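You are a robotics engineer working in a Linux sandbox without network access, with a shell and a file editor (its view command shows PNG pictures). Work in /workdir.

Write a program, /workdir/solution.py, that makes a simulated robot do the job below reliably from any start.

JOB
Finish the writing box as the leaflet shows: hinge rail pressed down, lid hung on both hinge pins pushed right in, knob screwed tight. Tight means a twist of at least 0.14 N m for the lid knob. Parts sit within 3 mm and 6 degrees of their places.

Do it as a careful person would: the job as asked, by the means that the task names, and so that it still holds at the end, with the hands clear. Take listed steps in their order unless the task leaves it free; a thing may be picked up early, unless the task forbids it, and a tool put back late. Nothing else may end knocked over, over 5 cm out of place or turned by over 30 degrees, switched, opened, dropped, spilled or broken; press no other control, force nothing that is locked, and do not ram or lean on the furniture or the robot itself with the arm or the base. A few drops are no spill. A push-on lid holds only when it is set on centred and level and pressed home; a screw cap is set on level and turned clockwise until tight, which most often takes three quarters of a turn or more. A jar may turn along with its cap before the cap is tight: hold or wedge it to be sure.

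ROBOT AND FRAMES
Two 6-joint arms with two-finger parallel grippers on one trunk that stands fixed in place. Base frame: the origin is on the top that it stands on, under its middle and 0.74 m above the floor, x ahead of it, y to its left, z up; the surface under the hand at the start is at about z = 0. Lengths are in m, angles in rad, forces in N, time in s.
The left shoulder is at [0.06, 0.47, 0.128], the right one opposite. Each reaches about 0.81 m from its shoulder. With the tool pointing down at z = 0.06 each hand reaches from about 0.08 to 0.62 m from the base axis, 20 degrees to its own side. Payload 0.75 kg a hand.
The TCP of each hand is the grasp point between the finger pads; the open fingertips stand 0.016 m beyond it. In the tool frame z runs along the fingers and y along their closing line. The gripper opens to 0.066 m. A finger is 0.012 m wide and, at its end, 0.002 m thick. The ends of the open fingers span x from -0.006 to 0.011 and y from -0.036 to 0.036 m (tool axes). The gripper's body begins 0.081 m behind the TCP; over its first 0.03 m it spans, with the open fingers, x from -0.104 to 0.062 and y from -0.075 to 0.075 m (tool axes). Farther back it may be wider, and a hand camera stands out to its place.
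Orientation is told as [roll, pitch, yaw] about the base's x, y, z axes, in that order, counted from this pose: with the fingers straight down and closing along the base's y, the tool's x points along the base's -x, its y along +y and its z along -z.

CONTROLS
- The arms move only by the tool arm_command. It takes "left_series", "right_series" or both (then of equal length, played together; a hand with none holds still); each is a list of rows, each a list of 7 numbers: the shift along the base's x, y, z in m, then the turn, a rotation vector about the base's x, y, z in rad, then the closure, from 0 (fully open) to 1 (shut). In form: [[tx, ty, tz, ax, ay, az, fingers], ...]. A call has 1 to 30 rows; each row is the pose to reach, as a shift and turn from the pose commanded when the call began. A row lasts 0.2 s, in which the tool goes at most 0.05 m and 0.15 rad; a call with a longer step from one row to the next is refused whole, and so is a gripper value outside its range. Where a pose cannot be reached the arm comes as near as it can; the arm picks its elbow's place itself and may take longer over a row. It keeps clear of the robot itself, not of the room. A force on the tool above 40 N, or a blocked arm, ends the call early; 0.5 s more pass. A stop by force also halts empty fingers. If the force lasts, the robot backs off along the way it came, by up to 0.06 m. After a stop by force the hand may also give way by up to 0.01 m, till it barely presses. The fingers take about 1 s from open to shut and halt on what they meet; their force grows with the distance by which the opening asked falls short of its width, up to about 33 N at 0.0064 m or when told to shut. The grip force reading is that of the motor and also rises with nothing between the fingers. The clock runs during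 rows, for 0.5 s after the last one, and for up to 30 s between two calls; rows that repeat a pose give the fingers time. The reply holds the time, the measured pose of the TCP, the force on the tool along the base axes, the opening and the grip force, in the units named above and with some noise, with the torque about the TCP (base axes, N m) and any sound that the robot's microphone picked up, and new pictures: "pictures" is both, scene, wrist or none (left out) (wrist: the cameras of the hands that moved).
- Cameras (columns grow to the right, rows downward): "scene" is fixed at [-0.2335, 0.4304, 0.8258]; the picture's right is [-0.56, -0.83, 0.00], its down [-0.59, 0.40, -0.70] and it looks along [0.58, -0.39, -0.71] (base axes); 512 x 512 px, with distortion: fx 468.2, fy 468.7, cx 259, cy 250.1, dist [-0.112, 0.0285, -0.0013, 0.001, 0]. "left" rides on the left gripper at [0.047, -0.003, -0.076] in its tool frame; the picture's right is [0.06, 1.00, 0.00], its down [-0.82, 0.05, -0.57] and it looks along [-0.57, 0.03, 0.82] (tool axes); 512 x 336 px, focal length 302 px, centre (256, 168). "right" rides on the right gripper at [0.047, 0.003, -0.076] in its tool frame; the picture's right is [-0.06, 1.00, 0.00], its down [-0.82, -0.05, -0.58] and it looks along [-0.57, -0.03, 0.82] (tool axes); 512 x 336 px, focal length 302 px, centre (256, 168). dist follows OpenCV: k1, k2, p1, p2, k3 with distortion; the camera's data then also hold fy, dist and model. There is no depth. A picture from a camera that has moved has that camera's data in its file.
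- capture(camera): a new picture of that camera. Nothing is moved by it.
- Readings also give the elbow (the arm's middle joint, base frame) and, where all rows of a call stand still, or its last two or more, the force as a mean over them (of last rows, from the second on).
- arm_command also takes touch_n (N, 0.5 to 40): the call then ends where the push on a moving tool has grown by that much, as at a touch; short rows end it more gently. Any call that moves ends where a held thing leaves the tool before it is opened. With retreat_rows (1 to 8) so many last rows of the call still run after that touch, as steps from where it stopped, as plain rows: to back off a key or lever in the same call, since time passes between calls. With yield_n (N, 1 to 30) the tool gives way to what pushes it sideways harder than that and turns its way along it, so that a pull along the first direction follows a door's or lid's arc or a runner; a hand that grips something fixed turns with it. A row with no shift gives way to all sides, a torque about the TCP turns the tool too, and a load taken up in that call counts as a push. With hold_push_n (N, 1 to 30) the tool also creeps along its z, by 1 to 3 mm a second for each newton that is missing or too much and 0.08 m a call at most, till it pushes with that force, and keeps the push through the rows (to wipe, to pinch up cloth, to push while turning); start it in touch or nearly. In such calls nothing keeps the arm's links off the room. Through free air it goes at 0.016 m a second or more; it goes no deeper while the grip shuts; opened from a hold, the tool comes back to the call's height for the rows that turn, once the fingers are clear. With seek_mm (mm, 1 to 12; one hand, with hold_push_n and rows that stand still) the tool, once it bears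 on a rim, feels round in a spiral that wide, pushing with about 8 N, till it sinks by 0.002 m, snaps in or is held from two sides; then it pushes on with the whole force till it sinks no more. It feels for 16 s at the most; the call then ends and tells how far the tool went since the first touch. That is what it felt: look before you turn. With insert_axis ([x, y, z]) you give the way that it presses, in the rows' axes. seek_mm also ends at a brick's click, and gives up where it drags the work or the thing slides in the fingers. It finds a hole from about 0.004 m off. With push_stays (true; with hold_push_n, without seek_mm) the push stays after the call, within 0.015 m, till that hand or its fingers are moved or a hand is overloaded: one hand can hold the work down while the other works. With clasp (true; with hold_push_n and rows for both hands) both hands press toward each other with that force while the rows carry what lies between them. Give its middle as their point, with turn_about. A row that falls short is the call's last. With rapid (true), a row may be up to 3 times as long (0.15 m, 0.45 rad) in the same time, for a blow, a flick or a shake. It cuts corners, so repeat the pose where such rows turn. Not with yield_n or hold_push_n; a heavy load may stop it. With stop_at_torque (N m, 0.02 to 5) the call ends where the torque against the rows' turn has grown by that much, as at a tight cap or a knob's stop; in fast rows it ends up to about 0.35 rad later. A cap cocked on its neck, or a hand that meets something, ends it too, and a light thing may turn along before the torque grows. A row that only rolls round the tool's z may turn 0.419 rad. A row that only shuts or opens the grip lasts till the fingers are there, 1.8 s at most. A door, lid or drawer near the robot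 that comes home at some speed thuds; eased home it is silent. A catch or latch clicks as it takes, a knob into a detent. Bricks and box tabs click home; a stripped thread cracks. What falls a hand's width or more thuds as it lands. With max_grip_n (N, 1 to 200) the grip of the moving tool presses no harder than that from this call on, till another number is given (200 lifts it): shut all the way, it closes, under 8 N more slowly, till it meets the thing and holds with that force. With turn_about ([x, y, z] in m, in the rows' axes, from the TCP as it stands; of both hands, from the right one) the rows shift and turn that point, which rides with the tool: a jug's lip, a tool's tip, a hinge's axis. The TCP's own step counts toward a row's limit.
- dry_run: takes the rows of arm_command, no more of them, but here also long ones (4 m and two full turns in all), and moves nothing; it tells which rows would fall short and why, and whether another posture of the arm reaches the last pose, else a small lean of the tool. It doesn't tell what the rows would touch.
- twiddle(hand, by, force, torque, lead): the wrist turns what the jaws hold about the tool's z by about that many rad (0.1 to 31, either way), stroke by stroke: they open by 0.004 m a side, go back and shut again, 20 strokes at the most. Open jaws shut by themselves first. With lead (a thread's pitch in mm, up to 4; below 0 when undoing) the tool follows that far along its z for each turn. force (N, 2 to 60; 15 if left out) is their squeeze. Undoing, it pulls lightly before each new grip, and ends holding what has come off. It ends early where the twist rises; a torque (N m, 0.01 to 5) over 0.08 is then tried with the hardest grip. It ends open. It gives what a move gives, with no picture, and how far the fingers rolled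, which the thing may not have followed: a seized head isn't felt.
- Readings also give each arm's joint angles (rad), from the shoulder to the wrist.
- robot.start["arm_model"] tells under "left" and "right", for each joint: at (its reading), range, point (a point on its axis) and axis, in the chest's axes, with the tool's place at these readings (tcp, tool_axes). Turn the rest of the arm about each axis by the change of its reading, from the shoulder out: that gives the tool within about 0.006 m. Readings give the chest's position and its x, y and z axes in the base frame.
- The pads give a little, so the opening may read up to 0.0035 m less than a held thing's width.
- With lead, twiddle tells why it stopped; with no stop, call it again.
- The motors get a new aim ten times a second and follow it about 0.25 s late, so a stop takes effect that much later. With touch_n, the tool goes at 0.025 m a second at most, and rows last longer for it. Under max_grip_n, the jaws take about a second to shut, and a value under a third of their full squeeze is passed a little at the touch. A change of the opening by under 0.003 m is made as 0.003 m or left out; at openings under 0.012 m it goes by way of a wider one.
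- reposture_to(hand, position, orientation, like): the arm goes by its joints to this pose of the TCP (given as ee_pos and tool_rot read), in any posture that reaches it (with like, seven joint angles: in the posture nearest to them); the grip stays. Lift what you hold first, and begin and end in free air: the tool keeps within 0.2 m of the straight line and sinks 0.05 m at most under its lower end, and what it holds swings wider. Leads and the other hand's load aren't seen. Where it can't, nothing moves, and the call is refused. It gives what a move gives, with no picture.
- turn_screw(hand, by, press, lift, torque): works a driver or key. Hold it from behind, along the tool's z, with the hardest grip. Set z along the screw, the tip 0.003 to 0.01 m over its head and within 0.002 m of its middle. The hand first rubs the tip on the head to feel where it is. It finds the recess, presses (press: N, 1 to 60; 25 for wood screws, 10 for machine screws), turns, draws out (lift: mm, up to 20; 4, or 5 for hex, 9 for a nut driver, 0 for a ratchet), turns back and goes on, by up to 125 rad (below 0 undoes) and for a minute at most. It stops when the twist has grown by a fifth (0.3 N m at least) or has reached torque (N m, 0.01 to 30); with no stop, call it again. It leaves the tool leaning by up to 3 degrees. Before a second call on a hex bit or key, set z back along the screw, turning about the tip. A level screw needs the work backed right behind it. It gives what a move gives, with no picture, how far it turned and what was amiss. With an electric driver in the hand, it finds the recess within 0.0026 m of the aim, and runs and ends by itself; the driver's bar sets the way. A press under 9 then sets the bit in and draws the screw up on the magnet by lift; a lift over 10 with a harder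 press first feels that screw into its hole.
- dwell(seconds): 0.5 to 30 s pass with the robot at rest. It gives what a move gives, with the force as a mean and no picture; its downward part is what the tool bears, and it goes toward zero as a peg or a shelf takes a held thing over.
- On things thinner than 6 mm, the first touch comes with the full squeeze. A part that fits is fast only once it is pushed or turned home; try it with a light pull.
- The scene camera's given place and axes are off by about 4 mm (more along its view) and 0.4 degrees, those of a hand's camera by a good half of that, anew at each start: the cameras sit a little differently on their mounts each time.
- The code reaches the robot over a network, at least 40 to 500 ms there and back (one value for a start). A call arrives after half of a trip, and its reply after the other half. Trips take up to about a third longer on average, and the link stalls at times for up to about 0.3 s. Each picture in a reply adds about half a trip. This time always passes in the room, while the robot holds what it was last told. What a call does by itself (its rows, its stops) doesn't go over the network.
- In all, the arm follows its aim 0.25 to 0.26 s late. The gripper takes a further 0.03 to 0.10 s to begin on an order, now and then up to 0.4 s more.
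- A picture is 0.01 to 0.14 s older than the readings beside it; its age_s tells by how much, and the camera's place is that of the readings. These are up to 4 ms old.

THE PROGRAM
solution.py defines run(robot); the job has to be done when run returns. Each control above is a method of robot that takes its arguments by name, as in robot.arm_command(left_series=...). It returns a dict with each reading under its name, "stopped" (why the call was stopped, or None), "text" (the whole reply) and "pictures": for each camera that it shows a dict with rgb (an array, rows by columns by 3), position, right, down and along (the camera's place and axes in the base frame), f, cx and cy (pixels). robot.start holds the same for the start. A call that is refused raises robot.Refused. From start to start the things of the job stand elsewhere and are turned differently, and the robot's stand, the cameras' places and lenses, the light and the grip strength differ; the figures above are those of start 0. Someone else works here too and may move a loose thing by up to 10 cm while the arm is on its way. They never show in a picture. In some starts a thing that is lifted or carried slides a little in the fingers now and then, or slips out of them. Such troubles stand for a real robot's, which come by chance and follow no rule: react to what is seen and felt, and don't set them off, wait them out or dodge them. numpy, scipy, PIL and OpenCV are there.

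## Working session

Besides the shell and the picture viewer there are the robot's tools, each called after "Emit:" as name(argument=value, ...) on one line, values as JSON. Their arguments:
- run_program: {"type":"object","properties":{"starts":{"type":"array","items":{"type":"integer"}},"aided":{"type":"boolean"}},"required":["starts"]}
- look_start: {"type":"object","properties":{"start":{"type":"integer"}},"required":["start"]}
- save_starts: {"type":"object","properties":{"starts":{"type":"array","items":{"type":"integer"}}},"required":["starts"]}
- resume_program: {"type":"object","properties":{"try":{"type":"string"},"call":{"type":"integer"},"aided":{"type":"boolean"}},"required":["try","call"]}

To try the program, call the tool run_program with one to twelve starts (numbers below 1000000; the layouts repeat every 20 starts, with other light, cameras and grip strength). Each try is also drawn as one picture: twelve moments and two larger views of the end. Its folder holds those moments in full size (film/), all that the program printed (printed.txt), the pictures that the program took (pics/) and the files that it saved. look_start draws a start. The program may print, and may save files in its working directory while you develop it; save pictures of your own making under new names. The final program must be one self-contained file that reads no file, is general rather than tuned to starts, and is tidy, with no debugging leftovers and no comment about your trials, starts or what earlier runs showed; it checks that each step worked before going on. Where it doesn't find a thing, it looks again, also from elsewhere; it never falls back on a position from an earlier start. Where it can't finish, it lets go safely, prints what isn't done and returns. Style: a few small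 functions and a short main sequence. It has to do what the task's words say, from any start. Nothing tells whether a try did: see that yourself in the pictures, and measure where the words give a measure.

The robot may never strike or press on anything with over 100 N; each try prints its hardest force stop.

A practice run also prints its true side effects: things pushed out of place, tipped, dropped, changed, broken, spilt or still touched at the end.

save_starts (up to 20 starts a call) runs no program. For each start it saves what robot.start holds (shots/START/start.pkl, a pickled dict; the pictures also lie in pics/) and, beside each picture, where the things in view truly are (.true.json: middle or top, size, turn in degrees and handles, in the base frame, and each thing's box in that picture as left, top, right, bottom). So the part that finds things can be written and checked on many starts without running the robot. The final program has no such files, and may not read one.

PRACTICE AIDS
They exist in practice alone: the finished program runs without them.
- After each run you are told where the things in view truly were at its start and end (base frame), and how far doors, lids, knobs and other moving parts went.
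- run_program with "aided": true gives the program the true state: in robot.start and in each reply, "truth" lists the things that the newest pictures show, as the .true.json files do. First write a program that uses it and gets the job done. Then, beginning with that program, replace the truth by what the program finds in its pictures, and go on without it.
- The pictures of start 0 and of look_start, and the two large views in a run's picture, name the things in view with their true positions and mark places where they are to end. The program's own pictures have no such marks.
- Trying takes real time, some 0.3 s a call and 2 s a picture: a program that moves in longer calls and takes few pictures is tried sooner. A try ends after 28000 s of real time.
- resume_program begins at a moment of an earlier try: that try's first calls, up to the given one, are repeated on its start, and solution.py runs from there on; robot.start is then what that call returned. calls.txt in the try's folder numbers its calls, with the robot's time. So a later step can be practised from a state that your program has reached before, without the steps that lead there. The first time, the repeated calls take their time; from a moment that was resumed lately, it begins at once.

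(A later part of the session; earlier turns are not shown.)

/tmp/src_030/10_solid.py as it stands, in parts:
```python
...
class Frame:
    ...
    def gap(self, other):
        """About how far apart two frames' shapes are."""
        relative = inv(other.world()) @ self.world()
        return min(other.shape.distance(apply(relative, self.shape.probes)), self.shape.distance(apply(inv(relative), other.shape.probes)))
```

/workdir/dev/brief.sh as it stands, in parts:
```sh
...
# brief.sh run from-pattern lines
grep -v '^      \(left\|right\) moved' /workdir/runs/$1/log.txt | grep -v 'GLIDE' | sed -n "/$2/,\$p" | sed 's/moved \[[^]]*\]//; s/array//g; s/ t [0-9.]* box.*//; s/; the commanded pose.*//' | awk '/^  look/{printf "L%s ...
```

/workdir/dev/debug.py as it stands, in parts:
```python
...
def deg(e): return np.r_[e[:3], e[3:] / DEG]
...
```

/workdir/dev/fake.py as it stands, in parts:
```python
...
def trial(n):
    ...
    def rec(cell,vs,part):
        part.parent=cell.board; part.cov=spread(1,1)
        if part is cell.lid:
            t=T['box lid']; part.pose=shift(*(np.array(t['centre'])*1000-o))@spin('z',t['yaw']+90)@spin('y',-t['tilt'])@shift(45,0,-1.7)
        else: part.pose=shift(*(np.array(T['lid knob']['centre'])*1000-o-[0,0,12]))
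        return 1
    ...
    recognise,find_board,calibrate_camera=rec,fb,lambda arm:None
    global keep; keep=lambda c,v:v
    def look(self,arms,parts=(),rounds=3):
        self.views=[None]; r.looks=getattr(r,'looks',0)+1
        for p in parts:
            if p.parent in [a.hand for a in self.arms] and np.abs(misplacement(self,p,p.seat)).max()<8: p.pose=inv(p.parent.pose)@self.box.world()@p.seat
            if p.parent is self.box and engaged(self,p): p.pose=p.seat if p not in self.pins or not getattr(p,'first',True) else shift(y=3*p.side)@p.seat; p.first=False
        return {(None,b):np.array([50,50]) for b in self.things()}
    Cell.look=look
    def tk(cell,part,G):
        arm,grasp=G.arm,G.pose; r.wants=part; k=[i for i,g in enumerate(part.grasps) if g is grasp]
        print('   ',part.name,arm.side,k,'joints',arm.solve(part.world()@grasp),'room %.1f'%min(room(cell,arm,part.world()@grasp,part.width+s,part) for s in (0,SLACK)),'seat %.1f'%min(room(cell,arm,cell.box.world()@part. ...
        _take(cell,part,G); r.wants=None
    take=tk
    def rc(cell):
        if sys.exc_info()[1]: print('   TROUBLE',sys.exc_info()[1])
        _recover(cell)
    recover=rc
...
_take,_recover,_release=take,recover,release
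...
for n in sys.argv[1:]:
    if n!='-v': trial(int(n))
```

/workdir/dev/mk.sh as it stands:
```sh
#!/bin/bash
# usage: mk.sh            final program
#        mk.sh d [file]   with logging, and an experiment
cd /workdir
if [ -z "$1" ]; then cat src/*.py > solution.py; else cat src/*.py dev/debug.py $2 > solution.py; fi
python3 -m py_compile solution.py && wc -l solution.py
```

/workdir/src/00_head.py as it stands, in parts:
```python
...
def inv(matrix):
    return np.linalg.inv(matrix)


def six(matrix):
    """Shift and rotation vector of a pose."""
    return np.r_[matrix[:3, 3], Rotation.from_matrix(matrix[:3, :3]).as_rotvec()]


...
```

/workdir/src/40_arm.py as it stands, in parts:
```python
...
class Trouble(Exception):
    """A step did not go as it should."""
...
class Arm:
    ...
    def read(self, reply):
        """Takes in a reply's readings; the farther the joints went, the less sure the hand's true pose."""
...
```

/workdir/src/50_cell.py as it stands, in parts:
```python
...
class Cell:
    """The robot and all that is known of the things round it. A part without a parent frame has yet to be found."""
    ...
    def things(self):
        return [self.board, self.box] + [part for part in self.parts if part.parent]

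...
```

```bash
cd /workdir; python3 - <<'E'
s=open('dev/fake.py').read()
s=s.replace("self.views=[None]; r.looks","self.views=[None]; self.located=True; r.looks").replace("    Cell.look=look\n","    Cell.look=look; Cell.view=lambda *a:None\n    global rate,check_neighbours; rate=lambda *a:(2,200); check_neighbours=lambda *a:None\n")
s=s.replace("        _take(cell,part,G); r.wants=None\n","        _take(cell,part,G); r.wants=None\n        if '-p' in sys.argv and not getattr(part,'put',0): part.put=1; part.setbacks=5; r.spots=getattr(r,'spots',[]); raise Trouble('test')\n")
s=s.replace("        if part is cell.lid:\n","        if getattr(part,'put',0): part.pose=inv(cell.board.pose)@part.pose if not getattr(part,'rel',0) else part.rel; print('      put',part.name,deg(six(part.pose)),'gap',min(part.gap(t) for t in cell.things()[1:] if t is not part))\n        elif part is cell.lid:\n")
s=s.replace("if n!='-v'","if n[0]!='-'")
open('dev/fake.py','w').write(s)
E
export OMP_NUM_THREADS=1 OPENBLAS_NUM_THREADS=1; (timeout 550 python3 dev/fake.py 9 6 > /tmp/o1.txt 2>&1 & timeout 550 python3 dev/fake.py -p 7 >/tmp/o2.txt 2>&1; wait); cut -c1-200 /tmp/o1.txt /tmp/o2.txt
```

```text
start 9 [370.  60.   0.]
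   calls 243 looks 66 t 31
      ('left-board', 'carry<fit_partition') 3.9
      ('left-board', 'carry<fit_pin') 1.37
      ('right-hinge rail', 'carry<fit_pin') 0.21
      ('right-lid', 'carry<fit_pin') 0.21
      ('hands', 'watch<fit_knob') 9.14
start 6 [370. -40.   0.]
   calls 247 looks 66 t 31
      ('left-board', 'carry<fit_partition') 3.9
      ('left-board', 'carry<fit_pin') 1.37
      ('right-hinge rail', 'carry<fit_pin') 0.21
      ('right-lid', 'carry<fit_pin') 0.21
      ('hands', 'watch<fit_knob') 11.67
start 7 [370.  10.   0.]
   TROUBLE test
      put partition [-60. 160.  16.  -0.  -0.  -0.] gap 30.0
      put partition [-60. 160.  16.  -0.  -0.  -0.] gap 30.0
   TROUBLE test
      put hinge rail [  74. -320.   16.   -0.    0.   -0.] gap 24.55008164115047
      put hinge rail [  74. -320.   16.   -0.    0.   -0.] gap 24.55008164115047
   TROUBLE test
      put lid [   6.74 -202.56   63.25  -13.42  -15.71  -80.2 ] gap 14.13465609583568
      put lid [   6.74 -202.56   63.25  -13.42  -15.71  -80.2 ] gap 14.13465609583568
   TROUBLE test
      put left pin [-60.   177.3   23.24   0.    -0.     0.  ] gap 23.907611844544114
      put left pin [-60.   177.3   23.24   0.    -0.     0.  ] gap 23.907611844544114
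   TROUBLE test
      put right pin [ -60.   142.7   20.9    0.     0.  -180. ] gap 22.26386198886492
      put right pin [ -60.   142.7   20.9    0.     0.  -180. ] gap 22.26386198886492
   TROUBLE test
      put knob [-60. 160.  16.   0.   0.  30.] gap 30.0
      put knob [-60. 160.  16.   0.   0.  30.] gap 30.0
   TROUBLE test
      put pen rest [-60. 160.  16.   0.  -0.   0.] gap 25.000000000004064
      put pen rest [-60. 160.  16.   0.  -0.   0.] gap 25.000000000004064
   calls 422 looks 108 t 66
      ('left-board', 'carry<rc') 1.37
      ('hinge rail-board', 'put_down<rc') -2.0
      ('right-board', 'put_down<rc') 1.69
      ('right-board', 'carry<fit_rail') 3.97
      ('left-board', 'put_down<rc') 1.0
      ('left-board', 'carry<fit_pin') 1.52
      ('right-hinge rail', 'carry<fit_pin') 0.21
      ('right-lid', 'carry<fit_pin') 0.21
      ('hands', 'watch<fit_knob') 9.7
      ('left-board', 'carry<fit_rest') 2.76
```

```bash
cd /workdir; dev/mk.sh d; rm -rf /tmp/src_034; cp -r src /tmp/src_034; df -h /workdir | tail -1
```

```text
1926 solution.py
/dev/vda        252G  4.1G   78G   5% /
```

Emit:
run_program(starts=[34,27,29,26,30,38,35,25], aided=true)

```text
start 34: the program ran to its end; ended at 1070 s after 512 calls; force stops 0; side effects: none; picture: runs/036_start34/film.png
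truly, at the start (base frame, m): box partition middle [0.305, 0.25, 0.039], turned -90.0 degrees; box lid middle [0.324, -0.29, 0.037], turned -90.0 degrees; pen rest middle [0.46, 0.262, 0.031], turned -90.0 degrees; hinge pin middle [0.4, 0.159, 0.033], turned 0.0 degrees; hinge pin middle [0.46, 0.149, 0.033], turned 180.0 degrees; hinge rail middle [0.452, -0.29, 0.037], turned -90.0 degrees; lid knob middle [0.321, 0.108, 0.027], turned -44.0 degrees; plywood writing box middle [0.325, -0.04, 0.044], turned -90.0 degrees; hinged box board middle [0.37, -0.04, 0.018], turned -90.0 degrees
truly, at the end (base frame, m): box lid middle [0.304, -0.041, 0.067], turned -90.0 degrees; pen rest middle [0.372, -0.04, 0.082], turned -90.0 degrees; hinge pin middle [0.349, -0.119, 0.079], turned 0.0 degrees; hinge rail middle [0.365, -0.041, 0.075], turned -90.0 degrees; lid knob middle [0.3, -0.041, 0.086], turned -55.0 degrees; plywood writing box middle [0.325, -0.041, 0.044], turned -90.0 degrees; hinged box board middle [0.37, -0.04, 0.018], turned -90.0 degrees

start 27: the program ran to its end; ended at 1583 s after 661 calls; force stops 0; side effects: none; picture: runs/036_start27/film.png
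truly, at the start (base frame, m): box partition middle [0.305, 0.3, 0.039], turned -90.0 degrees; box lid middle [0.312, -0.315, 0.029], turned -171.0 degrees; pen rest middle [0.46, 0.312, 0.031], turned -90.0 degrees; hinge pin middle [0.4, 0.209, 0.033], turned 0.0 degrees; hinge pin middle [0.46, 0.199, 0.033], turned 180.0 degrees; hinge rail middle [0.452, -0.24, 0.037], turned -90.0 degrees; lid knob middle [0.289, 0.235, 0.027], turned -144.0 degrees
truly, at the end (base frame, m): box lid middle [0.303, 0.009, 0.067], turned -90.0 degrees; pen rest middle [0.372, 0.009, 0.082], turned -90.0 degrees; hinge pin middle [0.349, 0.086, 0.079], turned 0.0 degrees; hinge pin middle [0.348, -0.068, 0.079], turned 179.0 degrees; hinge rail middle [0.364, 0.009, 0.075], turned -90.0 degrees; lid knob middle [0.299, 0.009, 0.086], turned -177.0 degrees; plywood writing box middle [0.325, 0.01, 0.044], turned -90.0 degrees; hinged box board middle [0.37, 0.01, 0.018], turned -90.0 degrees; writing box leaflet middle [0.666, -0.036, 0.133], turned -91.0 degrees
trouble: the right arm stopped: stopped in row 5 (right hand): the held thing left the tool; the commanded pose is now the measured one
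trouble: the right pin does not go right in

start 29: the program ran to its end; ended at 1136 s after 477 calls; force stops 0; side effects: none; picture: runs/036_start29/film.png
truly, at the start (base frame, m): box partition middle [0.305, 0.35, 0.039], turned -90.0 degrees; box lid middle [0.324, -0.19, 0.037], turned -90.0 degrees; pen rest middle [0.46, 0.362, 0.031], turned -90.0 degrees; hinge pin middle [0.4, 0.259, 0.033], turned 0.0 degrees; hinge pin middle [0.46, 0.249, 0.033], turned 180.0 degrees; hinge rail middle [0.452, -0.19, 0.037], turned -90.0 degrees; lid knob middle [0.314, 0.216, 0.027], turned -21.0 degrees; plywood writing box middle [0.325, 0.06, 0.044], turned -90.0 degrees; hinged box board middle [0.37, 0.06, 0.018], turned -90.0 degrees
truly, at the end (base frame, m): box lid middle [0.304, 0.059, 0.067], turned -90.0 degrees; pen rest middle [0.372, 0.06, 0.082], turned -90.0 degrees; hinge pin middle [0.349, -0.018, 0.079], turned 180.0 degrees; hinge rail middle [0.365, 0.059, 0.075], turned -90.0 degrees; lid knob middle [0.3, 0.059, 0.086], turned -39.0 degrees; plywood writing box middle [0.326, 0.059, 0.044], turned -90.0 degrees; hinged box board middle [0.37, 0.06, 0.018], turned -90.0 degrees; writing box leaflet middle [0.66, 0.001, 0.133], turned -86.0 degrees

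start 26: the program ran to its end; ended at 1025 s after 506 calls; force stops 0; side effects: none; picture: runs/036_start26/film.png
truly, at the start (base frame, m): box partition middle [0.305, 0.25, 0.039], turned -90.0 degrees; box lid middle [0.324, -0.29, 0.037], turned -90.0 degrees; pen rest middle [0.46, 0.262, 0.031], turned -90.0 degrees; hinge pin middle [0.4, 0.159, 0.033], turned 0.0 degrees; hinge pin middle [0.46, 0.149, 0.033], turned 180.0 degrees; hinge rail middle [0.452, -0.29, 0.037], turned -90.0 degrees; lid knob middle [0.347, 0.144, 0.027], turned 45.0 degrees; plywood writing box middle [0.325, -0.04, 0.044], turned -90.0 degrees; hinged box board middle [0.37, -0.04, 0.018], turned -90.0 degrees; writing box leaflet middle [0.654, -0.056, 0.133], turned -88.0 degrees
truly, at the end (base frame, m): box lid middle [0.303, -0.041, 0.067], turned -90.0 degrees; pen rest middle [0.372, -0.04, 0.082], turned -90.0 degrees; hinge pin middle [0.348, 0.037, 0.079], turned 1.0 degrees; hinge pin middle [0.348, -0.117, 0.079], turned 179.0 degrees; hinge rail middle [0.364, -0.04, 0.075], turned -90.0 degrees; lid knob middle [0.299, -0.041, 0.086], turned 16.0 degrees; plywood writing box middle [0.325, -0.04, 0.044], turned -90.0 degrees; hinged box board middle [0.37, -0.04, 0.018], turned -90.0 degrees; writing box leaflet middle [0.654, -0.056, 0.133], turned -88.0 degrees

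start 30: the program ran to its end; ended at 1350 s after 557 calls; force stops 0; side effects: none; picture: runs/036_start30/film.png
truly, at the start (base frame, m): box partition middle [0.305, 0.35, 0.039], turned -90.0 degrees; box lid middle [0.308, -0.199, 0.037], turned -71.0 degrees; pen rest middle [0.46, 0.362, 0.031], turned -90.0 degrees; hinge pin middle [0.4, 0.259, 0.033], turned 0.0 degrees; hinge pin middle [0.46, 0.249, 0.033], turned 180.0 degrees; hinge rail middle [0.452, -0.19, 0.037], turned -90.0 degrees; lid knob middle [0.354, 0.236, 0.027], turned -31.0 degrees
truly, at the end (base frame, m): box lid middle [0.303, 0.06, 0.067], turned -90.0 degrees; pen rest middle [0.372, 0.06, 0.082], turned -90.0 degrees; hinge pin middle [0.348, -0.019, 0.079], turned 1.0 degrees; hinge rail middle [0.364, 0.059, 0.075], turned -90.0 degrees; lid knob middle [0.299, 0.06, 0.086], turned -65.0 degrees; plywood writing box middle [0.325, 0.059, 0.044], turned -90.0 degrees; hinged box board middle [0.37, 0.06, 0.018], turned -90.0 degrees; writing box leaflet middle [0.665, 0.004, 0.133], turned -89.0 degrees

start 38: the program ran to its end; ended at 1179 s after 555 calls; force stops 0; side effects: none; picture: runs/036_start38/film.png
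truly, at the start (base frame, m): box partition middle [0.305, 0.3, 0.039], turned -90.0 degrees; box lid middle [0.312, -0.226, 0.03], turned -174.0 degrees; pen rest middle [0.46, 0.312, 0.031], turned -90.0 degrees; hinge pin middle [0.4, 0.209, 0.033], turned 0.0 degrees; hinge pin middle [0.46, 0.199, 0.033], turned 180.0 degrees; hinge rail middle [0.452, -0.24, 0.037], turned -90.0 degrees; lid knob middle [0.359, 0.223, 0.027], turned -11.0 degrees; plywood writing box middle [0.325, 0.01, 0.044], turned -90.0 degrees; hinged box board middle [0.37, 0.01, 0.018], turned -90.0 degrees
truly, at the end (base frame, m): box lid middle [0.304, 0.011, 0.067], turned -90.0 degrees; pen rest middle [0.372, 0.011, 0.082], turned -90.0 degrees; hinge pin middle [0.349, -0.066, 0.079], turned -180.0 degrees; hinge rail middle [0.365, 0.011, 0.075], turned -90.0 degrees; lid knob middle [0.299, 0.011, 0.086], turned -40.0 degrees; plywood writing box middle [0.325, 0.011, 0.044], turned -90.0 degrees; hinged box board middle [0.37, 0.01, 0.018], turned -90.0 degrees

start 35: the program ran to its end; ended at 1183 s after 584 calls; force stops 0; side effects: none; picture: runs/036_start35/film.png
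truly, at the start (base frame, m): box partition middle [0.305, 0.35, 0.039], turned -90.0 degrees; box lid middle [0.324, -0.19, 0.037], turned -90.0 degrees; pen rest middle [0.46, 0.362, 0.031], turned -90.0 degrees; hinge pin middle [0.4, 0.259, 0.033], turned 0.0 degrees; hinge pin middle [0.46, 0.249, 0.033], turned 180.0 degrees; hinge rail middle [0.452, -0.19, 0.037], turned -90.0 degrees; lid knob middle [0.354, 0.31, 0.027], turned 103.0 degrees; plywood writing box middle [0.325, 0.06, 0.044], turned -90.0 degrees
truly, at the end (base frame, m): box lid middle [0.304, 0.06, 0.067], turned -90.0 degrees; pen rest middle [0.372, 0.06, 0.082], turned 90.0 degrees; hinge pin middle [0.349, -0.017, 0.079], turned 179.0 degrees; hinge rail middle [0.365, 0.06, 0.075], turned -90.0 degrees; lid knob middle [0.3, 0.06, 0.086], turned 54.0 degrees; plywood writing box middle [0.326, 0.06, 0.044], turned -90.0 degrees; hinged box board middle [0.37, 0.06, 0.018], turned -90.0 degrees; writing box leaflet middle [0.647, 0.068, 0.133], turned -89.0 degrees
trouble: the right arm stopped: stopped in row 5 (right hand): the held thing left the tool; the commanded pose is now the measured one

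start 25: the program ran to its end; ended at 1075 s after 519 calls; force stops 0; side effects: none; picture: runs/036_start25/film.png
truly, at the start (base frame, m): box partition middle [0.205, 0.3, 0.039], turned -90.0 degrees; box lid middle [0.224, -0.24, 0.037], turned -90.0 degrees; pen rest middle [0.36, 0.312, 0.031], turned -90.0 degrees; hinge pin middle [0.3, 0.209, 0.033], turned 0.0 degrees; hinge pin middle [0.36, 0.199, 0.033], turned 180.0 degrees; hinge rail middle [0.352, -0.24, 0.037], turned -90.0 degrees
truly, at the end (base frame, m): box lid middle [0.204, 0.009, 0.067], turned -90.0 degrees; pen rest middle [0.272, 0.009, 0.082], turned -90.0 degrees; hinge pin middle [0.248, -0.068, 0.079], turned 0.0 degrees; hinge rail middle [0.264, 0.009, 0.075], turned -90.0 degrees; lid knob middle [0.199, 0.009, 0.086], turned -80.0 degrees; plywood writing box middle [0.225, 0.009, 0.044], turned -90.0 degrees; hinged box board middle [0.27, 0.01, 0.018], turned -90.0 degrees; writing box leaflet middle [0.548, -0.027, 0.133], turned -90.0 degrees
```

```bash
cd /workdir; sed -n '/= fit_rest/,/= fit_pin/p' runs/036_start35/log.txt | grep -v '^      \(left\|right\) moved' | grep -v "GLIDE\|checkpoint\|^  look" | sed 's/moved \[[^]]*\]//' | cut -c1-170 | head -12; echo; sed -n '/= fit_pin right pin/,/= fit_knob/p' runs/036_start27/log.txt | grep -v '^      \(left\|right\) moved' | grep -v "GLIDE\|checkpoint" | sed 's/moved \[[^]]*\]//; s/ t [0-9.]* box.*//' | awk '/^  look/{printf "L%s c%s ", $2, $4; next} {print}' | cut -c1-170 | head -90
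```

```text
========= fit_rest pen rest clock 1035.3
direct_grasp pen rest
  direct_grasp -> [0] 3
take pen rest
      pen rest  at [  89.72  301.54   23.03    0.08   -0.35 -179.97] est-true [ 0.3 -0.4 -0.1] yaw -90.0 tilt 0
      pen rest  at [ 89.62 301.18  23.05  -0.34   0.11 179.81] est-true [ 0.2 -0.8 -0.1] yaw -90.0 tilt 0
  take -> left opening 18.9 F [ 0.18 -0.02 -0.07] off [-0.35 -0.11 -0.46 -0.17  0.12 -0.07]
carry left pen rest
watch right
      pen rest  at [  0.41   0.38 122.35   0.23   0.7    0.17] est-true [-0.3  0.3  0.1] yaw 90.0 tilt 1
align left pen rest 0.45
      pen rest  at [ 1.8   0.88 83.69  0.38 -0.16  0.01] est-true [ 0.1 -0.3  0.4] yaw 90.0 tilt 1

========= fit_pin right pin clock 591.2
direct_grasp right pin
  direct_grasp -> [] 4
pass_pin right pin
direct_grasp right pin
  direct_grasp -> [0] 3
take right pin
L50 c275       right pin  at [  90.86  171.15   33.35    0.02    1.13 -177.96] est-true [-0.2 -0.1  0.6] yaw 180.0 tilt 90
L51 c278       right pin  at [  90.8   170.81   33.21   -0.03    2.55 -177.85] est-true [-0.3 -0.5  0.7] yaw 180.0 tilt 90
  take -> left opening 8.6 F [ 3.12 -1.56 -0.17] off [-0.48 -0.07  0.07  0.13  0.23 -0.28]
carry left right pin
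watch right
L52 c289       right pin  at [-22.82 -13.87 115.57  -0.38   6.06 179.41] est-true [-0.7 -0.2  0.5] yaw -156.0 tilt 85
      REFIT right pin at [-22.82 -13.87 115.57  -0.38   6.06 179.41] est-true [-0.7 -0.2  0.5] yaw -156.0 tilt 85 [0.97, 0.0, 0.0, 0.98, 0.98, 0.96, 0.98, 0.95, 0.95, 0.9
align left right pin 0.8
L53 c298       right pin  at [ -22.49  -13.62   82.97   -0.62   -4.96 -179.22] est-true [-1.   0.4  0.1] yaw -158.0 tilt 85
L54 c302       right pin  at [-21.2  -11.97  82.58  -0.22   5.59 179.78] est-true [-0.5  0.   0.6] yaw -158.0 tilt 85
  align -> [ 0.71  0.01 -0.54  0.64  0.02 -0.41]
release left right pin
L55 c309       right pin  at [-21.8  -11.88  78.41  -0.11   4.93 179.12] est-true [-0.9  0.2 -0.4] yaw -166.0 tilt 87
direct_grasp right pin
  direct_grasp -> [1] 4
take right pin
L56 c314       right pin  at [-21.76 -11.08  78.21   1.25   4.43 179.15] est-true [-0.7  0.3 -0.5] yaw -166.0 tilt 87
L57 c317       right pin  at [-21.85 -10.96  77.78   4.05   3.88 179.04] est-true [-0.3  0.6 -0.9] yaw -166.0 tilt 87
  take -> right opening 8.5 F [-0.31  0.    0.89] off [-1.38  0.84  0.62  0.11  0.15 -0.07]
carry right right pin
watch left
L58 c329       right pin  at [ -19.73 -144.73  115.25    0.01    0.32 -179.14] est-true [-0.5  0.9 -0.6] yaw -177.0 tilt 89
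      REFIT right pin at [ -19.73 -144.73  115.25    0.01    0.32 -179.14] est-true [-0.5  0.9 -0.6] yaw -177.0 tilt 89 [0.95, 0.0, 0.0, 0.99, 0.98, 0.98, 0.92, 0.99, 0.8
align right right pin 0.6
L59 c334       right pin  at [ -21.9  -146.34   79.14    0.01   -0.68  179.8 ] est-true [-0.4  0.4 -0.6] yaw -178.0 tilt 89
  align -> [ 0.06  0.36  0.01 -0.04  0.36 -0.21]
feed right right pin 36
L60 c341       right pin  at [ -20.53 -126.71   77.72   -0.7    -0.43 -178.94] est-true [-0.1 -1.  -1.2] yaw 177.0 tilt 92
  feed -> 32.0 [  0.36 -32.02  -2.01   0.9  -32.01  -1.87] F [-3.1 -6.4  5.3]
release right right pin
L61 c347       right pin  at [ -21.53 -126.36   77.76   -0.67    0.24 -179.78] est-true [-0.  -0.6 -1.1] yaw 174.0 tilt 93
drive_pin right pin 4
L62 c349       right pin  at [ -21.61 -126.34   77.77    0.67   -0.22  179.99] est-true [-0.   0.7 -1.1] yaw 174.0 tilt 93
L63 c359       right pin  at [ -20.93 -127.1    78.99   -0.03   -0.07 -179.26] est-true [-0.5 -1.   0.1] yaw 178.0 tilt 92
drive_pin right pin 5
L64 c361       right pin  at [ -20.77 -127.06   78.89   -0.03   -0.22 -178.95] est-true [-0.4 -1.  -0. ] yaw 178.0 tilt 92
L65 c376       right pin  at [ -21.25 -119.77   79.08   -0.02   -0.06 -179.66] est-true [ 0.3 -0.1  0.2] yaw 179.0 tilt 92
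drive_pin right pin 6
L66 c378       right pin  at [ -21.28 -119.69   78.99   -0.03   -0.17 -179.5 ] est-true [0.2 0.3 0.1] yaw 179.0 tilt 92
L67 c392       right pin  at [ -21.15 -116.25   79.62    0.03   -0.15 -179.56] est-true [-0.7  2.5  0.8] yaw 180.0 tilt 92
drive_pin right pin 7
L68 c394       right pin  at [ -21.15 -115.59   79.62    0.04   -0.2  -179.14] est-true [-0.8  3.   0.8] yaw 180.0 tilt 92
L69 c406       right pin  at [ -21.73 -113.91   79.27   -0.     -0.05 -179.82] est-true [-0.2  0.   0.5] yaw 179.0 tilt 91
TROUBLE call 406 the right pin does not go right in
watch left
L70 c415       right pin  at [ -21.54 -113.77   79.27   -0.01   -0.12 -179.77] est-true [-0.2  0.1  0.5] yaw 179.0 tilt 91
drive_pin right pin 4
L71 c417       right pin  at [ -21.65 -113.88   79.17   -0.01   -0.18 -179.82] est-true [-0.1  0.2  0.3] yaw 179.0 tilt 91
L72 c427       right pin  at [ -21.6  -110.1    80.03    0.01   -0.34 -179.53] est-true [-0.3  1.9  1.2] yaw 179.0 tilt 91
drive_pin right pin 5
L73 c429       right pin  at [ -21.61 -109.19   80.05    0.01   -0.33 -179.45] est-true [-0.2  3.1  1.2] yaw 179.0 tilt 91
L74 c441       right pin  at [ -21.43 -108.98   79.55   -0.02    0.03 -179.48] est-true [-0.   0.2  0.8] yaw 179.0 tilt 91
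drive_pin right pin 6
L75 c444       right pin  at [ -21.54 -108.98   79.55   -0.01    0.03 -179.48] est-true [-0.1  0.5  0.8] yaw 179.0 tilt 91
L76 c460       right pin  at [ -21.64  -94.33   79.58   -0.     -0.07 -179.81] est-true [-0.3  0.9  0.8] yaw -180.0 tilt 90
========= fit_knob knob clock 974.9
========= fit_pin right pin clock 1546.2
watch left
L99 c655       right pin  at [ -21.84  -94.65   79.34    0.01    0.09 -179.87] est-true [-0.6 -0.1  0.6] yaw 179.0 tilt 90
clear_away
```

```bash
cd /workdir && ls && wc -l src/*.py && cat dev/mk.sh && cat src/00_head.py src/65_grasps.py
```

```text
__pycache__
dev
pics
runs
shots
solution.py
src
start0
   93 src/00_head.py
  117 src/10_solid.py
   97 src/20_model.py
   84 src/25_parts.py
  231 src/30_vision.py
  209 src/40_arm.py
  169 src/50_cell.py
  222 src/60_search.py
   96 src/65_grasps.py
  285 src/70_skills.py
  140 src/80_steps.py
   40 src/90_main.py
 1783 total
#!/bin/bash
# usage: mk.sh            final program
#        mk.sh d [file]   with logging, and an experiment
cd /workdir
if [ -z "$1" ]; then cat src/*.py > solution.py; else cat src/*.py dev/debug.py $2 > solution.py; fi
python3 -m py_compile solution.py && wc -l solution.py
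"""Assembles the writing box: partition, hinge rail, lid, hinge pins, knob and pen rest.

Everything is located by fitting the edges of 3-D models to the pictures. Lengths are in
millimetres; "the board's frame" has its origin on the table under the middle of the parts board.
"""
from contextlib import suppress
from dataclasses import dataclass

import cv2
import numpy as np
from scipy.ndimage import maximum_filter1d
from scipy.spatial import ConvexHull
from scipy.spatial.transform import Rotation

DEG = np.pi / 180


# ---------------------------------------------------------------- poses

def pose(xyz=(0, 0, 0), turn=(0, 0, 0)):
    """4 x 4 pose from a shift and a rotation vector."""
    matrix = np.eye(4)
    matrix[:3, :3] = Rotation.from_rotvec(turn).as_matrix()
    matrix[:3, 3] = xyz
    return matrix


def shift(x=0.0, y=0.0, z=0.0):
    return pose((x, y, z))


def spin(axis, degrees):
    return pose(turn=np.eye(3)["xyz".index(axis)] * degrees * DEG)


def inv(matrix):
    return np.linalg.inv(matrix)


def six(matrix):
    """Shift and rotation vector of a pose."""
    return np.r_[matrix[:3, 3], Rotation.from_matrix(matrix[:3, :3]).as_rotvec()]


def between(start, end):
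    """Shift and turn from one pose to another, along the axes that both are given in."""
    return np.r_[end[:3, 3] - start[:3, 3], Rotation.from_matrix(end[:3, :3] @ start[:3, :3].T).as_rotvec()]


def moved(start, step):
    """The inverse of between()."""
    end = pose(turn=step[3:]) @ start
    end[:3, 3] = start[:3, 3] + step[:3]
    return end


def apply(matrix, points):
    return np.asarray(points, float) @ matrix[:3, :3].T + matrix[:3, 3]


def unit(vectors):
    return vectors / (np.linalg.norm(vectors, axis=-1, keepdims=True) + 1e-12)


def spread(mm, degrees, placed=np.eye(4)):
    """Covariance along a pose's own axes, from standard deviations (one number, or one for each axis of its parent)."""
    turn = np.kron(np.eye(2), placed[:3, :3])
    return turn.T @ np.diag(np.r_[np.broadcast_to(mm, 3), np.broadcast_to(degrees, 3) * DEG] ** 2) @ turn


DOWN = np.diag([-1.0, 1, -1, 1])


def hand_at(xyz, yaw=0.0, lean=0.0):
    """A hand's pose: at yaw 0 its camera faces along x; leaning points the fingers that way."""
    return shift(*xyz) @ spin("z", yaw) @ spin("y", -lean) @ DOWN


def pads_at(xyz, yaw, lean):
    """The pose of a hand that holds a point near the ends of its pads."""
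    return hand_at(xyz, yaw, lean) @ shift(-2.5, 0, -10)


def tips_at(xyz, yaw, lean):
    """The pose of a hand whose fingertips reach down to a point."""
    return shift(z=5 * abs(np.sin(lean * DEG))) @ hand_at(xyz, yaw, lean) @ shift(-3.1, 0, -15.6)


def eye_at(target, yaw, dip, distance):
    """The pose of a hand whose camera looks at a point, dip degrees downward."""
    return hand_at(target, yaw, 55 - dip) @ shift(0.57 * distance - 47, 0, 76 - 0.82 * distance)




# ---------------------------------------------------------------- choosing grasps

SLACK = 17  # by how much more than a part's width the fingers open


@dataclass
class Grasp:
    arm: Arm
    pose: np.ndarray  # of the hand in the part's frame
    width: float
    slack: float = SLACK

    def turned(self, twin):
        return Grasp(self.arm, twin @ self.pose, self.width, self.slack)


def clearance(cell, part, placed, grasp):
    """How much room a hand has to come down on a part in some pose and to grip it."""
    hand = placed @ grasp.pose
    return min(room(cell, grasp.arm, shift(z=z) @ hand, grasp.width + slack, part)
               for z, slack in ((0, 0), (0, grasp.slack), (15, grasp.slack), (40, grasp.slack), (max(150 - hand[2, 3], 55), grasp.slack)))


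def direct_grasp(cell, part, grasps):
    """The best of some grasps that can be taken where a part lies, or None; turns the part's frame to suit it."""
    options = []
    for twin in part.twins:
        placed = part.world() @ twin
        for rank, grasp in enumerate(grasps):
            if (joints := grasp.arm.solve(placed @ grasp.pose)) is not None:
                askew = np.hypot(*placed[:2, 2]) + max(abs((placed @ grasp.pose)[2, 1]) - 0.2, 0) * 3
                options.append((0.25 * rank + 0.3 * abs(joints[3]) + 0.15 * abs(joints[5]) + 3 * askew, twin, grasp))
    best = (-2.0, np.eye(4), None)
    for _, twin, grasp in sorted(options, key=lambda option: option[0])[:60]:
        if best[0] < 3 and (clear := clearance(cell, part, part.world() @ twin, grasp)) > best[0] + 1:
            best = (clear, twin, grasp)
    part.pose = part.pose @ best[1]
    return best[2]


def any_grasps(arm, part):
    """Grasps from all round at a part's pinches, whichever way the part looks the same."""
    lines = {"x": spin("z", 90), "y": np.eye(4), "z": spin("x", 90)}
    grasps = [Grasp(arm, shift(*point) @ lines[axis] @ turn @ flip @ shift(-3.1, 0, -depth), width, 8 if width > 40 else 12)
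              for point, axis, width in part.pinches for turn in all_round("y", 15) for flip in all_round("z", 180) for depth in (9, 13)]
    grasps = [grasp for grasp in grasps if min(piece.gap(part) for piece in pieces(arm, part.world() @ grasp.pose, grasp.width)) > -1.5]
    return [grasp.turned(twin) for grasp in grasps for twin in part.twins]


def steep(cell, part, grasps):
    """Those of some grasps that come from above where a part lies, the ones that close level first."""
    up = part.world()[2, :3]
    return sorted((grasp for grasp in grasps if up @ grasp.pose[:3, 2] < -0.65),
                  key=lambda grasp: abs(up @ grasp.pose[:3, 1]) + cell.rng.uniform(0, 0.3))


def meeting(cell, part, first, second):
    """A pose in the air in which the two hands can hold a part at once, or None."""
    left, right = (grasp.pose[:3, 2] for grasp in sorted((first, second), key=lambda grasp: -grasp.arm.sign))
    if not -0.55 < left @ right < 0.55:
        return None
    for slacks in ((0, 0), (0, second.slack), (first.slack, 0)):
        ones, others = (pieces(grasp.arm, grasp.pose, grasp.width + slack) for grasp, slack in zip((first, second), slacks))
        if any(one.gap(other) < (min(0.09 * part.shape.size, 4) if one.name == other.name == "finger" else 12) for one in ones for other in others):
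            return None
    level, y, z = np.eye(4), unit(right - left), -unit(left + right)
    level[:3, :3] = np.cross(y, z), y, z
    for tilt in (0, -20, 15, -35):
        placed = shift(310, 0, 190) @ spin("y", -tilt) @ level @ shift(*-part.shape.middle)
        if all(room(cell, grasp.arm, placed @ grasp.pose @ shift(z=-back), without=part) > 15 for grasp in (first, second) for back in (0, 70)):
            return placed


def relay(cell, part, grasps):
    """Grasps of the two hands in turn that bring a part from how it lies into one of some grasps, or None."""
    def some(items, count):
        return [items[k] for k in cell.rng.permutation(len(items))[:count]]

    choices, liftable = {arm: any_grasps(arm, part) for arm in cell.arms}, {}
    for arm in cell.arms:
        rated = [(min(clearance(cell, part, part.world(), grasp), 2), grasp) for grasp in steep(cell, part, choices[arm])[:250]]
        liftable[arm] = [grasp for clear, grasp in sorted(rated, key=lambda pair: -pair[0]) if clear > -1]
    chains = [([grasp.turned(twin)], twin) for grasp in grasps for twin in part.twins]
    for _ in range(3 * any(liftable.values())):
        arm = chains[0][0][0].arm.other
        for grasp in liftable[arm]:
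            for chain, twin in some(chains, 100):
                if meeting(cell, part, grasp, chain[0]) is not None:
                    part.pose = part.pose @ twin
                    return [link.turned(inv(twin)) for link in [grasp] + chain]
        chains = [([grasp] + chain, twin) for grasp in some(choices[arm], 1500) for chain, twin in some(chains, 4)
                  if meeting(cell, part, grasp, chain[0]) is not None]
        if not chains:
            break
```

```bash
cd /workdir && cat src/70_skills.py
```

```text
# ---------------------------------------------------------------- taking, carrying and putting

def rate(cell, part, tally):
    """How strongly the latest views show a part where it was fitted: the evidence, up to 2, and on how many edge points it rests."""
    found, portion = share(tally, part)
    return (portion + tint(cell.views, cell.bodies(), part), found / portion) if found > 5 and portion > 0.5 else (0, 5)


def sight(cell, arms, part, doubt):
    """Fits a part to new pictures, from where it was and, if need be, from poses round that; it is lost if they do not show it."""
    guess, part.cov, held = part.pose, doubt, cell.holder(part)
    evidence, points = rate(cell, part, cell.look(arms, [part]))
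    results, tries = [((evidence - 0.96) * points + 8, evidence, part.pose, part.cov)] * cell.located, []
    if evidence < 1.55 or not cell.located:
        tries += [guess @ pose(*np.split(wider * np.linalg.cholesky(doubt) @ cell.rng.normal(size=6), 2)) for wider in (0, 1, 1, 2, 2, 3, 3, 4, 4)]
    if held and (evidence < 1.55 or points < 150):
        tries += [shift(3, 0, 9) @ spin("y", swivel) @ shift(-3, 0, -9) @ guess for swivel in (4, -4, 9, -9, 16, -16, 28, -28)]
    for part.pose in tries:
        part.cov = doubt
        evidence, points = rate(cell, part, fit(cell.views, cell.bodies(), [part], [part]))
        results.append(((evidence - 1) * points - 0.5 * np.linalg.norm(between(guess, part.pose)[3:]) / DEG, evidence, part.pose, part.cov))
    if not (results := [result for result in results if result[1] > 1.05]):
        part.pose, part.cov = guess, doubt
        if not held:
            part.lose()
        raise Trouble(f"the {part.name} is not where it was")
    *_, part.pose, part.cov = max(results, key=lambda result: result[0])


def misplacement(cell, part, goal):
    """How far a part's marks are from where they are at a goal, along the box's axes."""
    return apply(inv(cell.box.world()) @ part.world(), part.marks) - apply(goal, part.marks)


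def inward(part):
    """The direction in which a part goes home."""
    return unit(np.subtract(part.way[-1], part.way[-2]))


def engaged(cell, part):
    """Whether a part is on its way in."""
    way = np.linspace(part.way[0], (0, 0, 0), 30)
    return np.linalg.norm(misplacement(cell, part, part.seat) - way[:, None], axis=2).max(1).min() < 5


def to_go(cell, part):
    """How far a part still has to go in; without end if it has not begun to."""
    return -(misplacement(cell, part, part.seat) @ inward(part)).min() if engaged(cell, part) else np.inf


def holds(grasp):
    return abs(grasp.arm.opening - (grasp.width - 1)) < 2


def take(cell, part, grasp):
    """Grips a part, from above where it lies or straight out of the other hand, looking at it twice on the way."""
    arm = grasp.arm

    def before(distance):
        above = 0 if cell.holder(part) else min(distance, 30)
        return shift(z=above) @ part.world() @ grasp.pose @ shift(z=above - distance)

    arm.travel(before(57))
    sight(cell, [arm], part, 2 * part.cov + spread((3, 3, 0.5), (0.3, 0.3, 2), part.world()))
    arm.grip(grasp.width + grasp.slack)
    arm.go(before(22))
    sight(cell, [arm], part, part.cov + spread((1.5, 1.5, 0.3), (0.2, 0.2, 1), part.world()))
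    arm.go(before(0), within=1.2, pace=12)
    arm.grip(0)
    if not holds(grasp):
        if not cell.holder(part):
            part.lose()
        raise Trouble(f"the fingers missed the {part.name}")
    part.attach(arm.hand)
    part.setbacks = 0


def hand_over(cell, part, first, second):
    """Passes a part from one hand to the other in the air."""
    giver = first.arm
    stand_by(cell, second.arm)
    target = meeting(cell, part, first, second) @ first.pose
    giver.glide(shift(z=20) @ giver.hand.pose, pace=10)
    giver.travel(target, level=target[2, 3], within=5)
    sight(cell, [giver], part, spread(2.5, 2.5))
    part.cov = spread(2, 1.5)
    take(cell, part, second)
    giver.grip(first.width + first.slack)
    giver.go(giver.hand.pose @ shift(z=-60), pace=12, within=8)
    giver.grip(WIDE)


def freeing_step(cell, arm, part, pivot):
    """A shift and turn about a point, along what a part lies on, after which a hand can take it in the most ways."""
    placed, relief = shift(*-pivot) @ part.world(), Relief(cell)
    grasps = steep(cell, part, any_grasps(arm, part))[:14]

    def bump(step):
        points = np.vstack([apply(moved(shift(*pivot), k * step) @ placed, part.shape.probes) for k in (0.3, 0.65, 1)])
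        return max((relief.under(points) - points[:, 2]).max(), 2)

    steps = sorted(cell.rng.uniform(-1, 1, (1500, 6)) * (50, 50, 0, 0, 0, 0.7), key=bump)[:40]
    return max(steps, key=lambda step: sum(clearance(cell, part, moved(shift(*pivot), step) @ placed, grasp) > -1 for grasp in grasps))


def drag(cell, part):
    """Slides a part that no hand can take to where it lies freer, with the fingertips pressed on it."""
    above = apply(part.world(), part.shape.solids[0].centre) + (0, 0, 100)
    top = above - (0, 0, cast([part], above, np.array([[0, 0, -1.0]]))[0][0])
    arm, opening = cell.nearest(top), min(0.4 * part.shape.size, 40)
    along = part.world()[:3, np.ptp(part.shape.corners, axis=0).argmax()]
    part.lose()
    step = freeing_step(cell, arm, part, top)

    def space(start):
        return min(2, *(room(cell, arm, shift(z=z) @ placed, opening) for placed in (start, moved(start, step)) for z in (0, 120)))

    start = max((tips_at(top, np.arctan2(along[1], along[0]) / DEG + 90 * k, lean) for lean in (0, 15, -15, 30, -30) for k in SIDES), key=space)
    if space(start) > -1:
        stand_by(cell, arm.other, clear_of=[start])
        arm.travel(shift(z=30) @ start)
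        cell.look([arm])
        arm.grip(opening)
        arm.go(shift(z=3) @ start, within=1.5, pace=12)
        arm.glide(shift(z=-7) @ start, shift(z=-7) @ moved(start, step), pace=4, free=False)
        recover(cell)


def fetch(cell, arm, part, goal, poses):
    """Gets a part into a hand, in one of some poses that suits a goal; the other hand helps if it lies awkwardly."""
    if not cell.holder(part):
        if part.parent is None:
            search(cell, part)
        grasps = [Grasp(arm, placed, part.width) for placed in poses]
        grasps = [grasp for grasp in grasps if clearance(cell, part, cell.box.world() @ goal, grasp) > -1.5] or grasps[:1]
        part.plan = [grasp] if (grasp := direct_grasp(cell, part, grasps)) else relay(cell, part, grasps)
        if not part.plan:
            drag(cell, part)
            raise Trouble(f"the {part.name} lies so that it cannot be taken")
        stand_by(cell, part.plan[0].arm.other, clear_of=[part.world() @ part.plan[0].pose])
        take(cell, part, part.plan[0])
    while len(part.plan) > 1:
        if cell.holder(part) is part.plan[0].arm:
            hand_over(cell, part, *part.plan[:2])
        part.plan.pop(0)


def carry(cell, arm, part, goal):
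    """Lifts a held part over all that stands on the board and brings it above a goal."""
    target = cell.box.world() @ goal @ inv(part.pose)
    top = max(apply(thing.world(), thing.shape.corners)[:, 2].max() for thing in cell.things() if thing is not part)
    hangs = max(placed[2, 3] - apply(placed @ part.pose, part.shape.corners)[:, 2].min() for placed in (arm.hand.pose, target))
    level = max(top + 24 + max(hangs, 18), target[2, 3])
    arm.glide(shift(z=min(30, max(level - arm.hand.pose[2, 3], 1))) @ arm.hand.pose, pace=10)
    arm.travel(shift(z=level - target[2, 3]) @ target, level)


def watch(cell, arm, post, work):
    """Brings a hand to a post in the box's frame, or as far behind it as the other hand needs for its work there."""
    others = arm.other.hand, Frame("hand", cell.box, work, arm.hand.shape)
    for back in range(0, 121, 15):
        placed = cell.box.world() @ post @ shift(0.57 * back, 0, -0.82 * back)
        if min(Frame("hand", None, placed, arm.hand.shape).gap(other) for other in others) > 20:
            break
    if np.linalg.norm(between(arm.hand.pose, placed)) > 15:
        arm.travel(placed, within=8)


def align(cell, arm, part, goal, tolerance, direction):
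    """Brings a held part to a goal in the box's frame, exactly across a direction, as both hands' cameras see it."""
    for _ in range(4):
        arm.go(cell.box.world() @ goal @ inv(part.pose), within=tolerance, pace=15, points=apply(part.pose, part.marks))
        sight(cell, cell.arms, part, spread(1.2, 1.2))
        error = misplacement(cell, part, goal)
        if np.linalg.norm(np.cross(error, direction), axis=1).max() < 1.3 * tolerance and np.abs(error @ direction).max() < 2:
            break


def offer(cell, arm, part, goal, entry, poses, post):
    """Fetches a part and holds it above the entry to a goal, with the other hand watching."""
    fetch(cell, arm, part, goal, poses)
    if not engaged(cell, part):
        stand_by(cell, arm.other)
        carry(cell, arm, part, entry)
    watch(cell, arm.other, post, goal @ inv(part.pose))
    sight(cell, cell.arms, part, spread(2.5, 2.5))


def feed(cell, arm, part, depth):
    """Leads a held part along its way in short steps until it lags.

    Where it catches early it is rubbed round to find the way in, unless it is a pin, which would swivel in the fingers.
    """
    direction = inward(part)
    angles = np.linspace(0, 6 * np.pi, 25)
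    spiral = np.linspace(1, 3, 25)[:, None] * np.c_[np.cos(angles), np.sin(angles)] @ np.eye(3)[np.abs(direction) < 0.5]

    def lags(goal, offsets=()):
        arm.glide(*(cell.box.world() @ shift(*offset) @ goal @ inv(part.pose) for offset in (*offsets, (0, 0, 0))), pace=3, free=False)
        return -(misplacement(cell, part, goal) @ direction).mean() > 4.5 + 2 * abs(direction[2])

    for goal in (shift(*step) @ part.seat for step in part.way[1:]):
        if lags(goal) and (part in cell.pins or to_go(cell, part) < depth or lags(goal, spiral)):
            break
    sight(cell, cell.arms, part, spread(1.5, 1.2))


def draw_out(cell, arm, part):
    arm.relax()
    arm.glide(cell.box.world() @ shift(*part.way[0]) @ part.seat @ inv(part.pose), pace=8, free=False)


def insert(cell, part, depth):
    """Fetches a part and leads it in until it is within some depth of its seat, aiming anew when it catches."""
    arm, entry = cell.arm(part.side), shift(*part.way[0]) @ part.seat
    offer(cell, arm, part, part.seat, entry, part.grasps, part.post)
    if to_go(cell, part) < depth:
        return arm
    for _ in range(5):
        align(cell, arm, part, entry, part.tolerance, inward(part))
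        feed(cell, arm, part, depth)
        if to_go(cell, part) < depth:
            return arm
        draw_out(cell, arm, part)
    raise Trouble(f"the {part.name} does not go in")


def release(cell, arm, part, away=(0, 0, 45)):
    """Lets a part go and draws back from it."""
    arm.relax()
    arm.grip(min(arm.opening + SLACK + 1, WIDE))
    part.attach(cell.box)
    arm.go(shift(*away) @ arm.hand.pose, pace=15, within=5)
    arm.grip(WIDE)


def confirm(cell, part, limits):
    """Looks whether a part sits within some limits, along the box's axes, of its seat."""
    sight(cell, cell.arms, part, spread(1.5, 1.5))
    error = misplacement(cell, part, part.seat)
    if (np.maximum(error, error * (-1, -1, -0.4)) > limits).any():
        raise Trouble(f"the {part.name} does not sit right")


def put_down(cell, arm, part):
    """Lets a part go where it is if it is well on its way in, and otherwise on a free spot of the board."""
    if to_go(cell, part) > 0.6 * np.linalg.norm(part.way[0]):
        if engaged(cell, part):
            draw_out(cell, arm, part)
        lowest = min(apply(body.world(), body.shape.corners)[:, 2].min() for body in (part, *arm.fingers))
        lowered = shift(*-part.centre()[:2], BOARD_TOP + 11 - lowest) @ arm.hand.pose

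        def space(placed):
            ghost = Frame(part.name, None, placed @ part.pose, part.shape)
            return min(10, room(cell, arm, placed, without=part), *(ghost.gap(thing) for thing in cell.things() if thing is not part))

        spots = [apply(cell.board.pose, (x, y * arm.sign, 0)) for y in range(160, 321, 20) for x in range(-60, 121, 30)]
        target = max((shift(*spot) @ lowered for spot in spots), key=space)
        stand_by(cell, arm.other)
        carry(cell, arm, part, inv(cell.box.world()) @ target @ part.pose)
        arm.go(shift(z=-10) @ target, pace=10)
    release(cell, arm, part)
    part.lose()


def recover(cell):
    """Stops all leaning, notices what has slipped out of a hand, gives up a grasp that keeps failing, and draws back empty hands."""
    for arm in cell.arms:
        arm.relax()
        if held := next((part for part in cell.parts if part.parent is arm.hand), None):
            arm.grip(0)
            if any(holds(grasp) for grasp in held.plan if grasp.arm is arm):
                held.setbacks += 1
                continue
            held.lose()
        if arm.closure > 0:
            arm.grip(min(arm.opening + 10, WIDE))
            height = arm.hand.pose[2, 3]
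            arm.go(shift(z=135 - height) @ arm.hand.pose if height < 130 else arm.hand.pose @ shift(z=-40), pace=15, within=10)
            arm.grip(WIDE)
    for part in cell.parts:
        if cell.holder(part) and part.setbacks > 2:
            put_down(cell, cell.holder(part), part)
```

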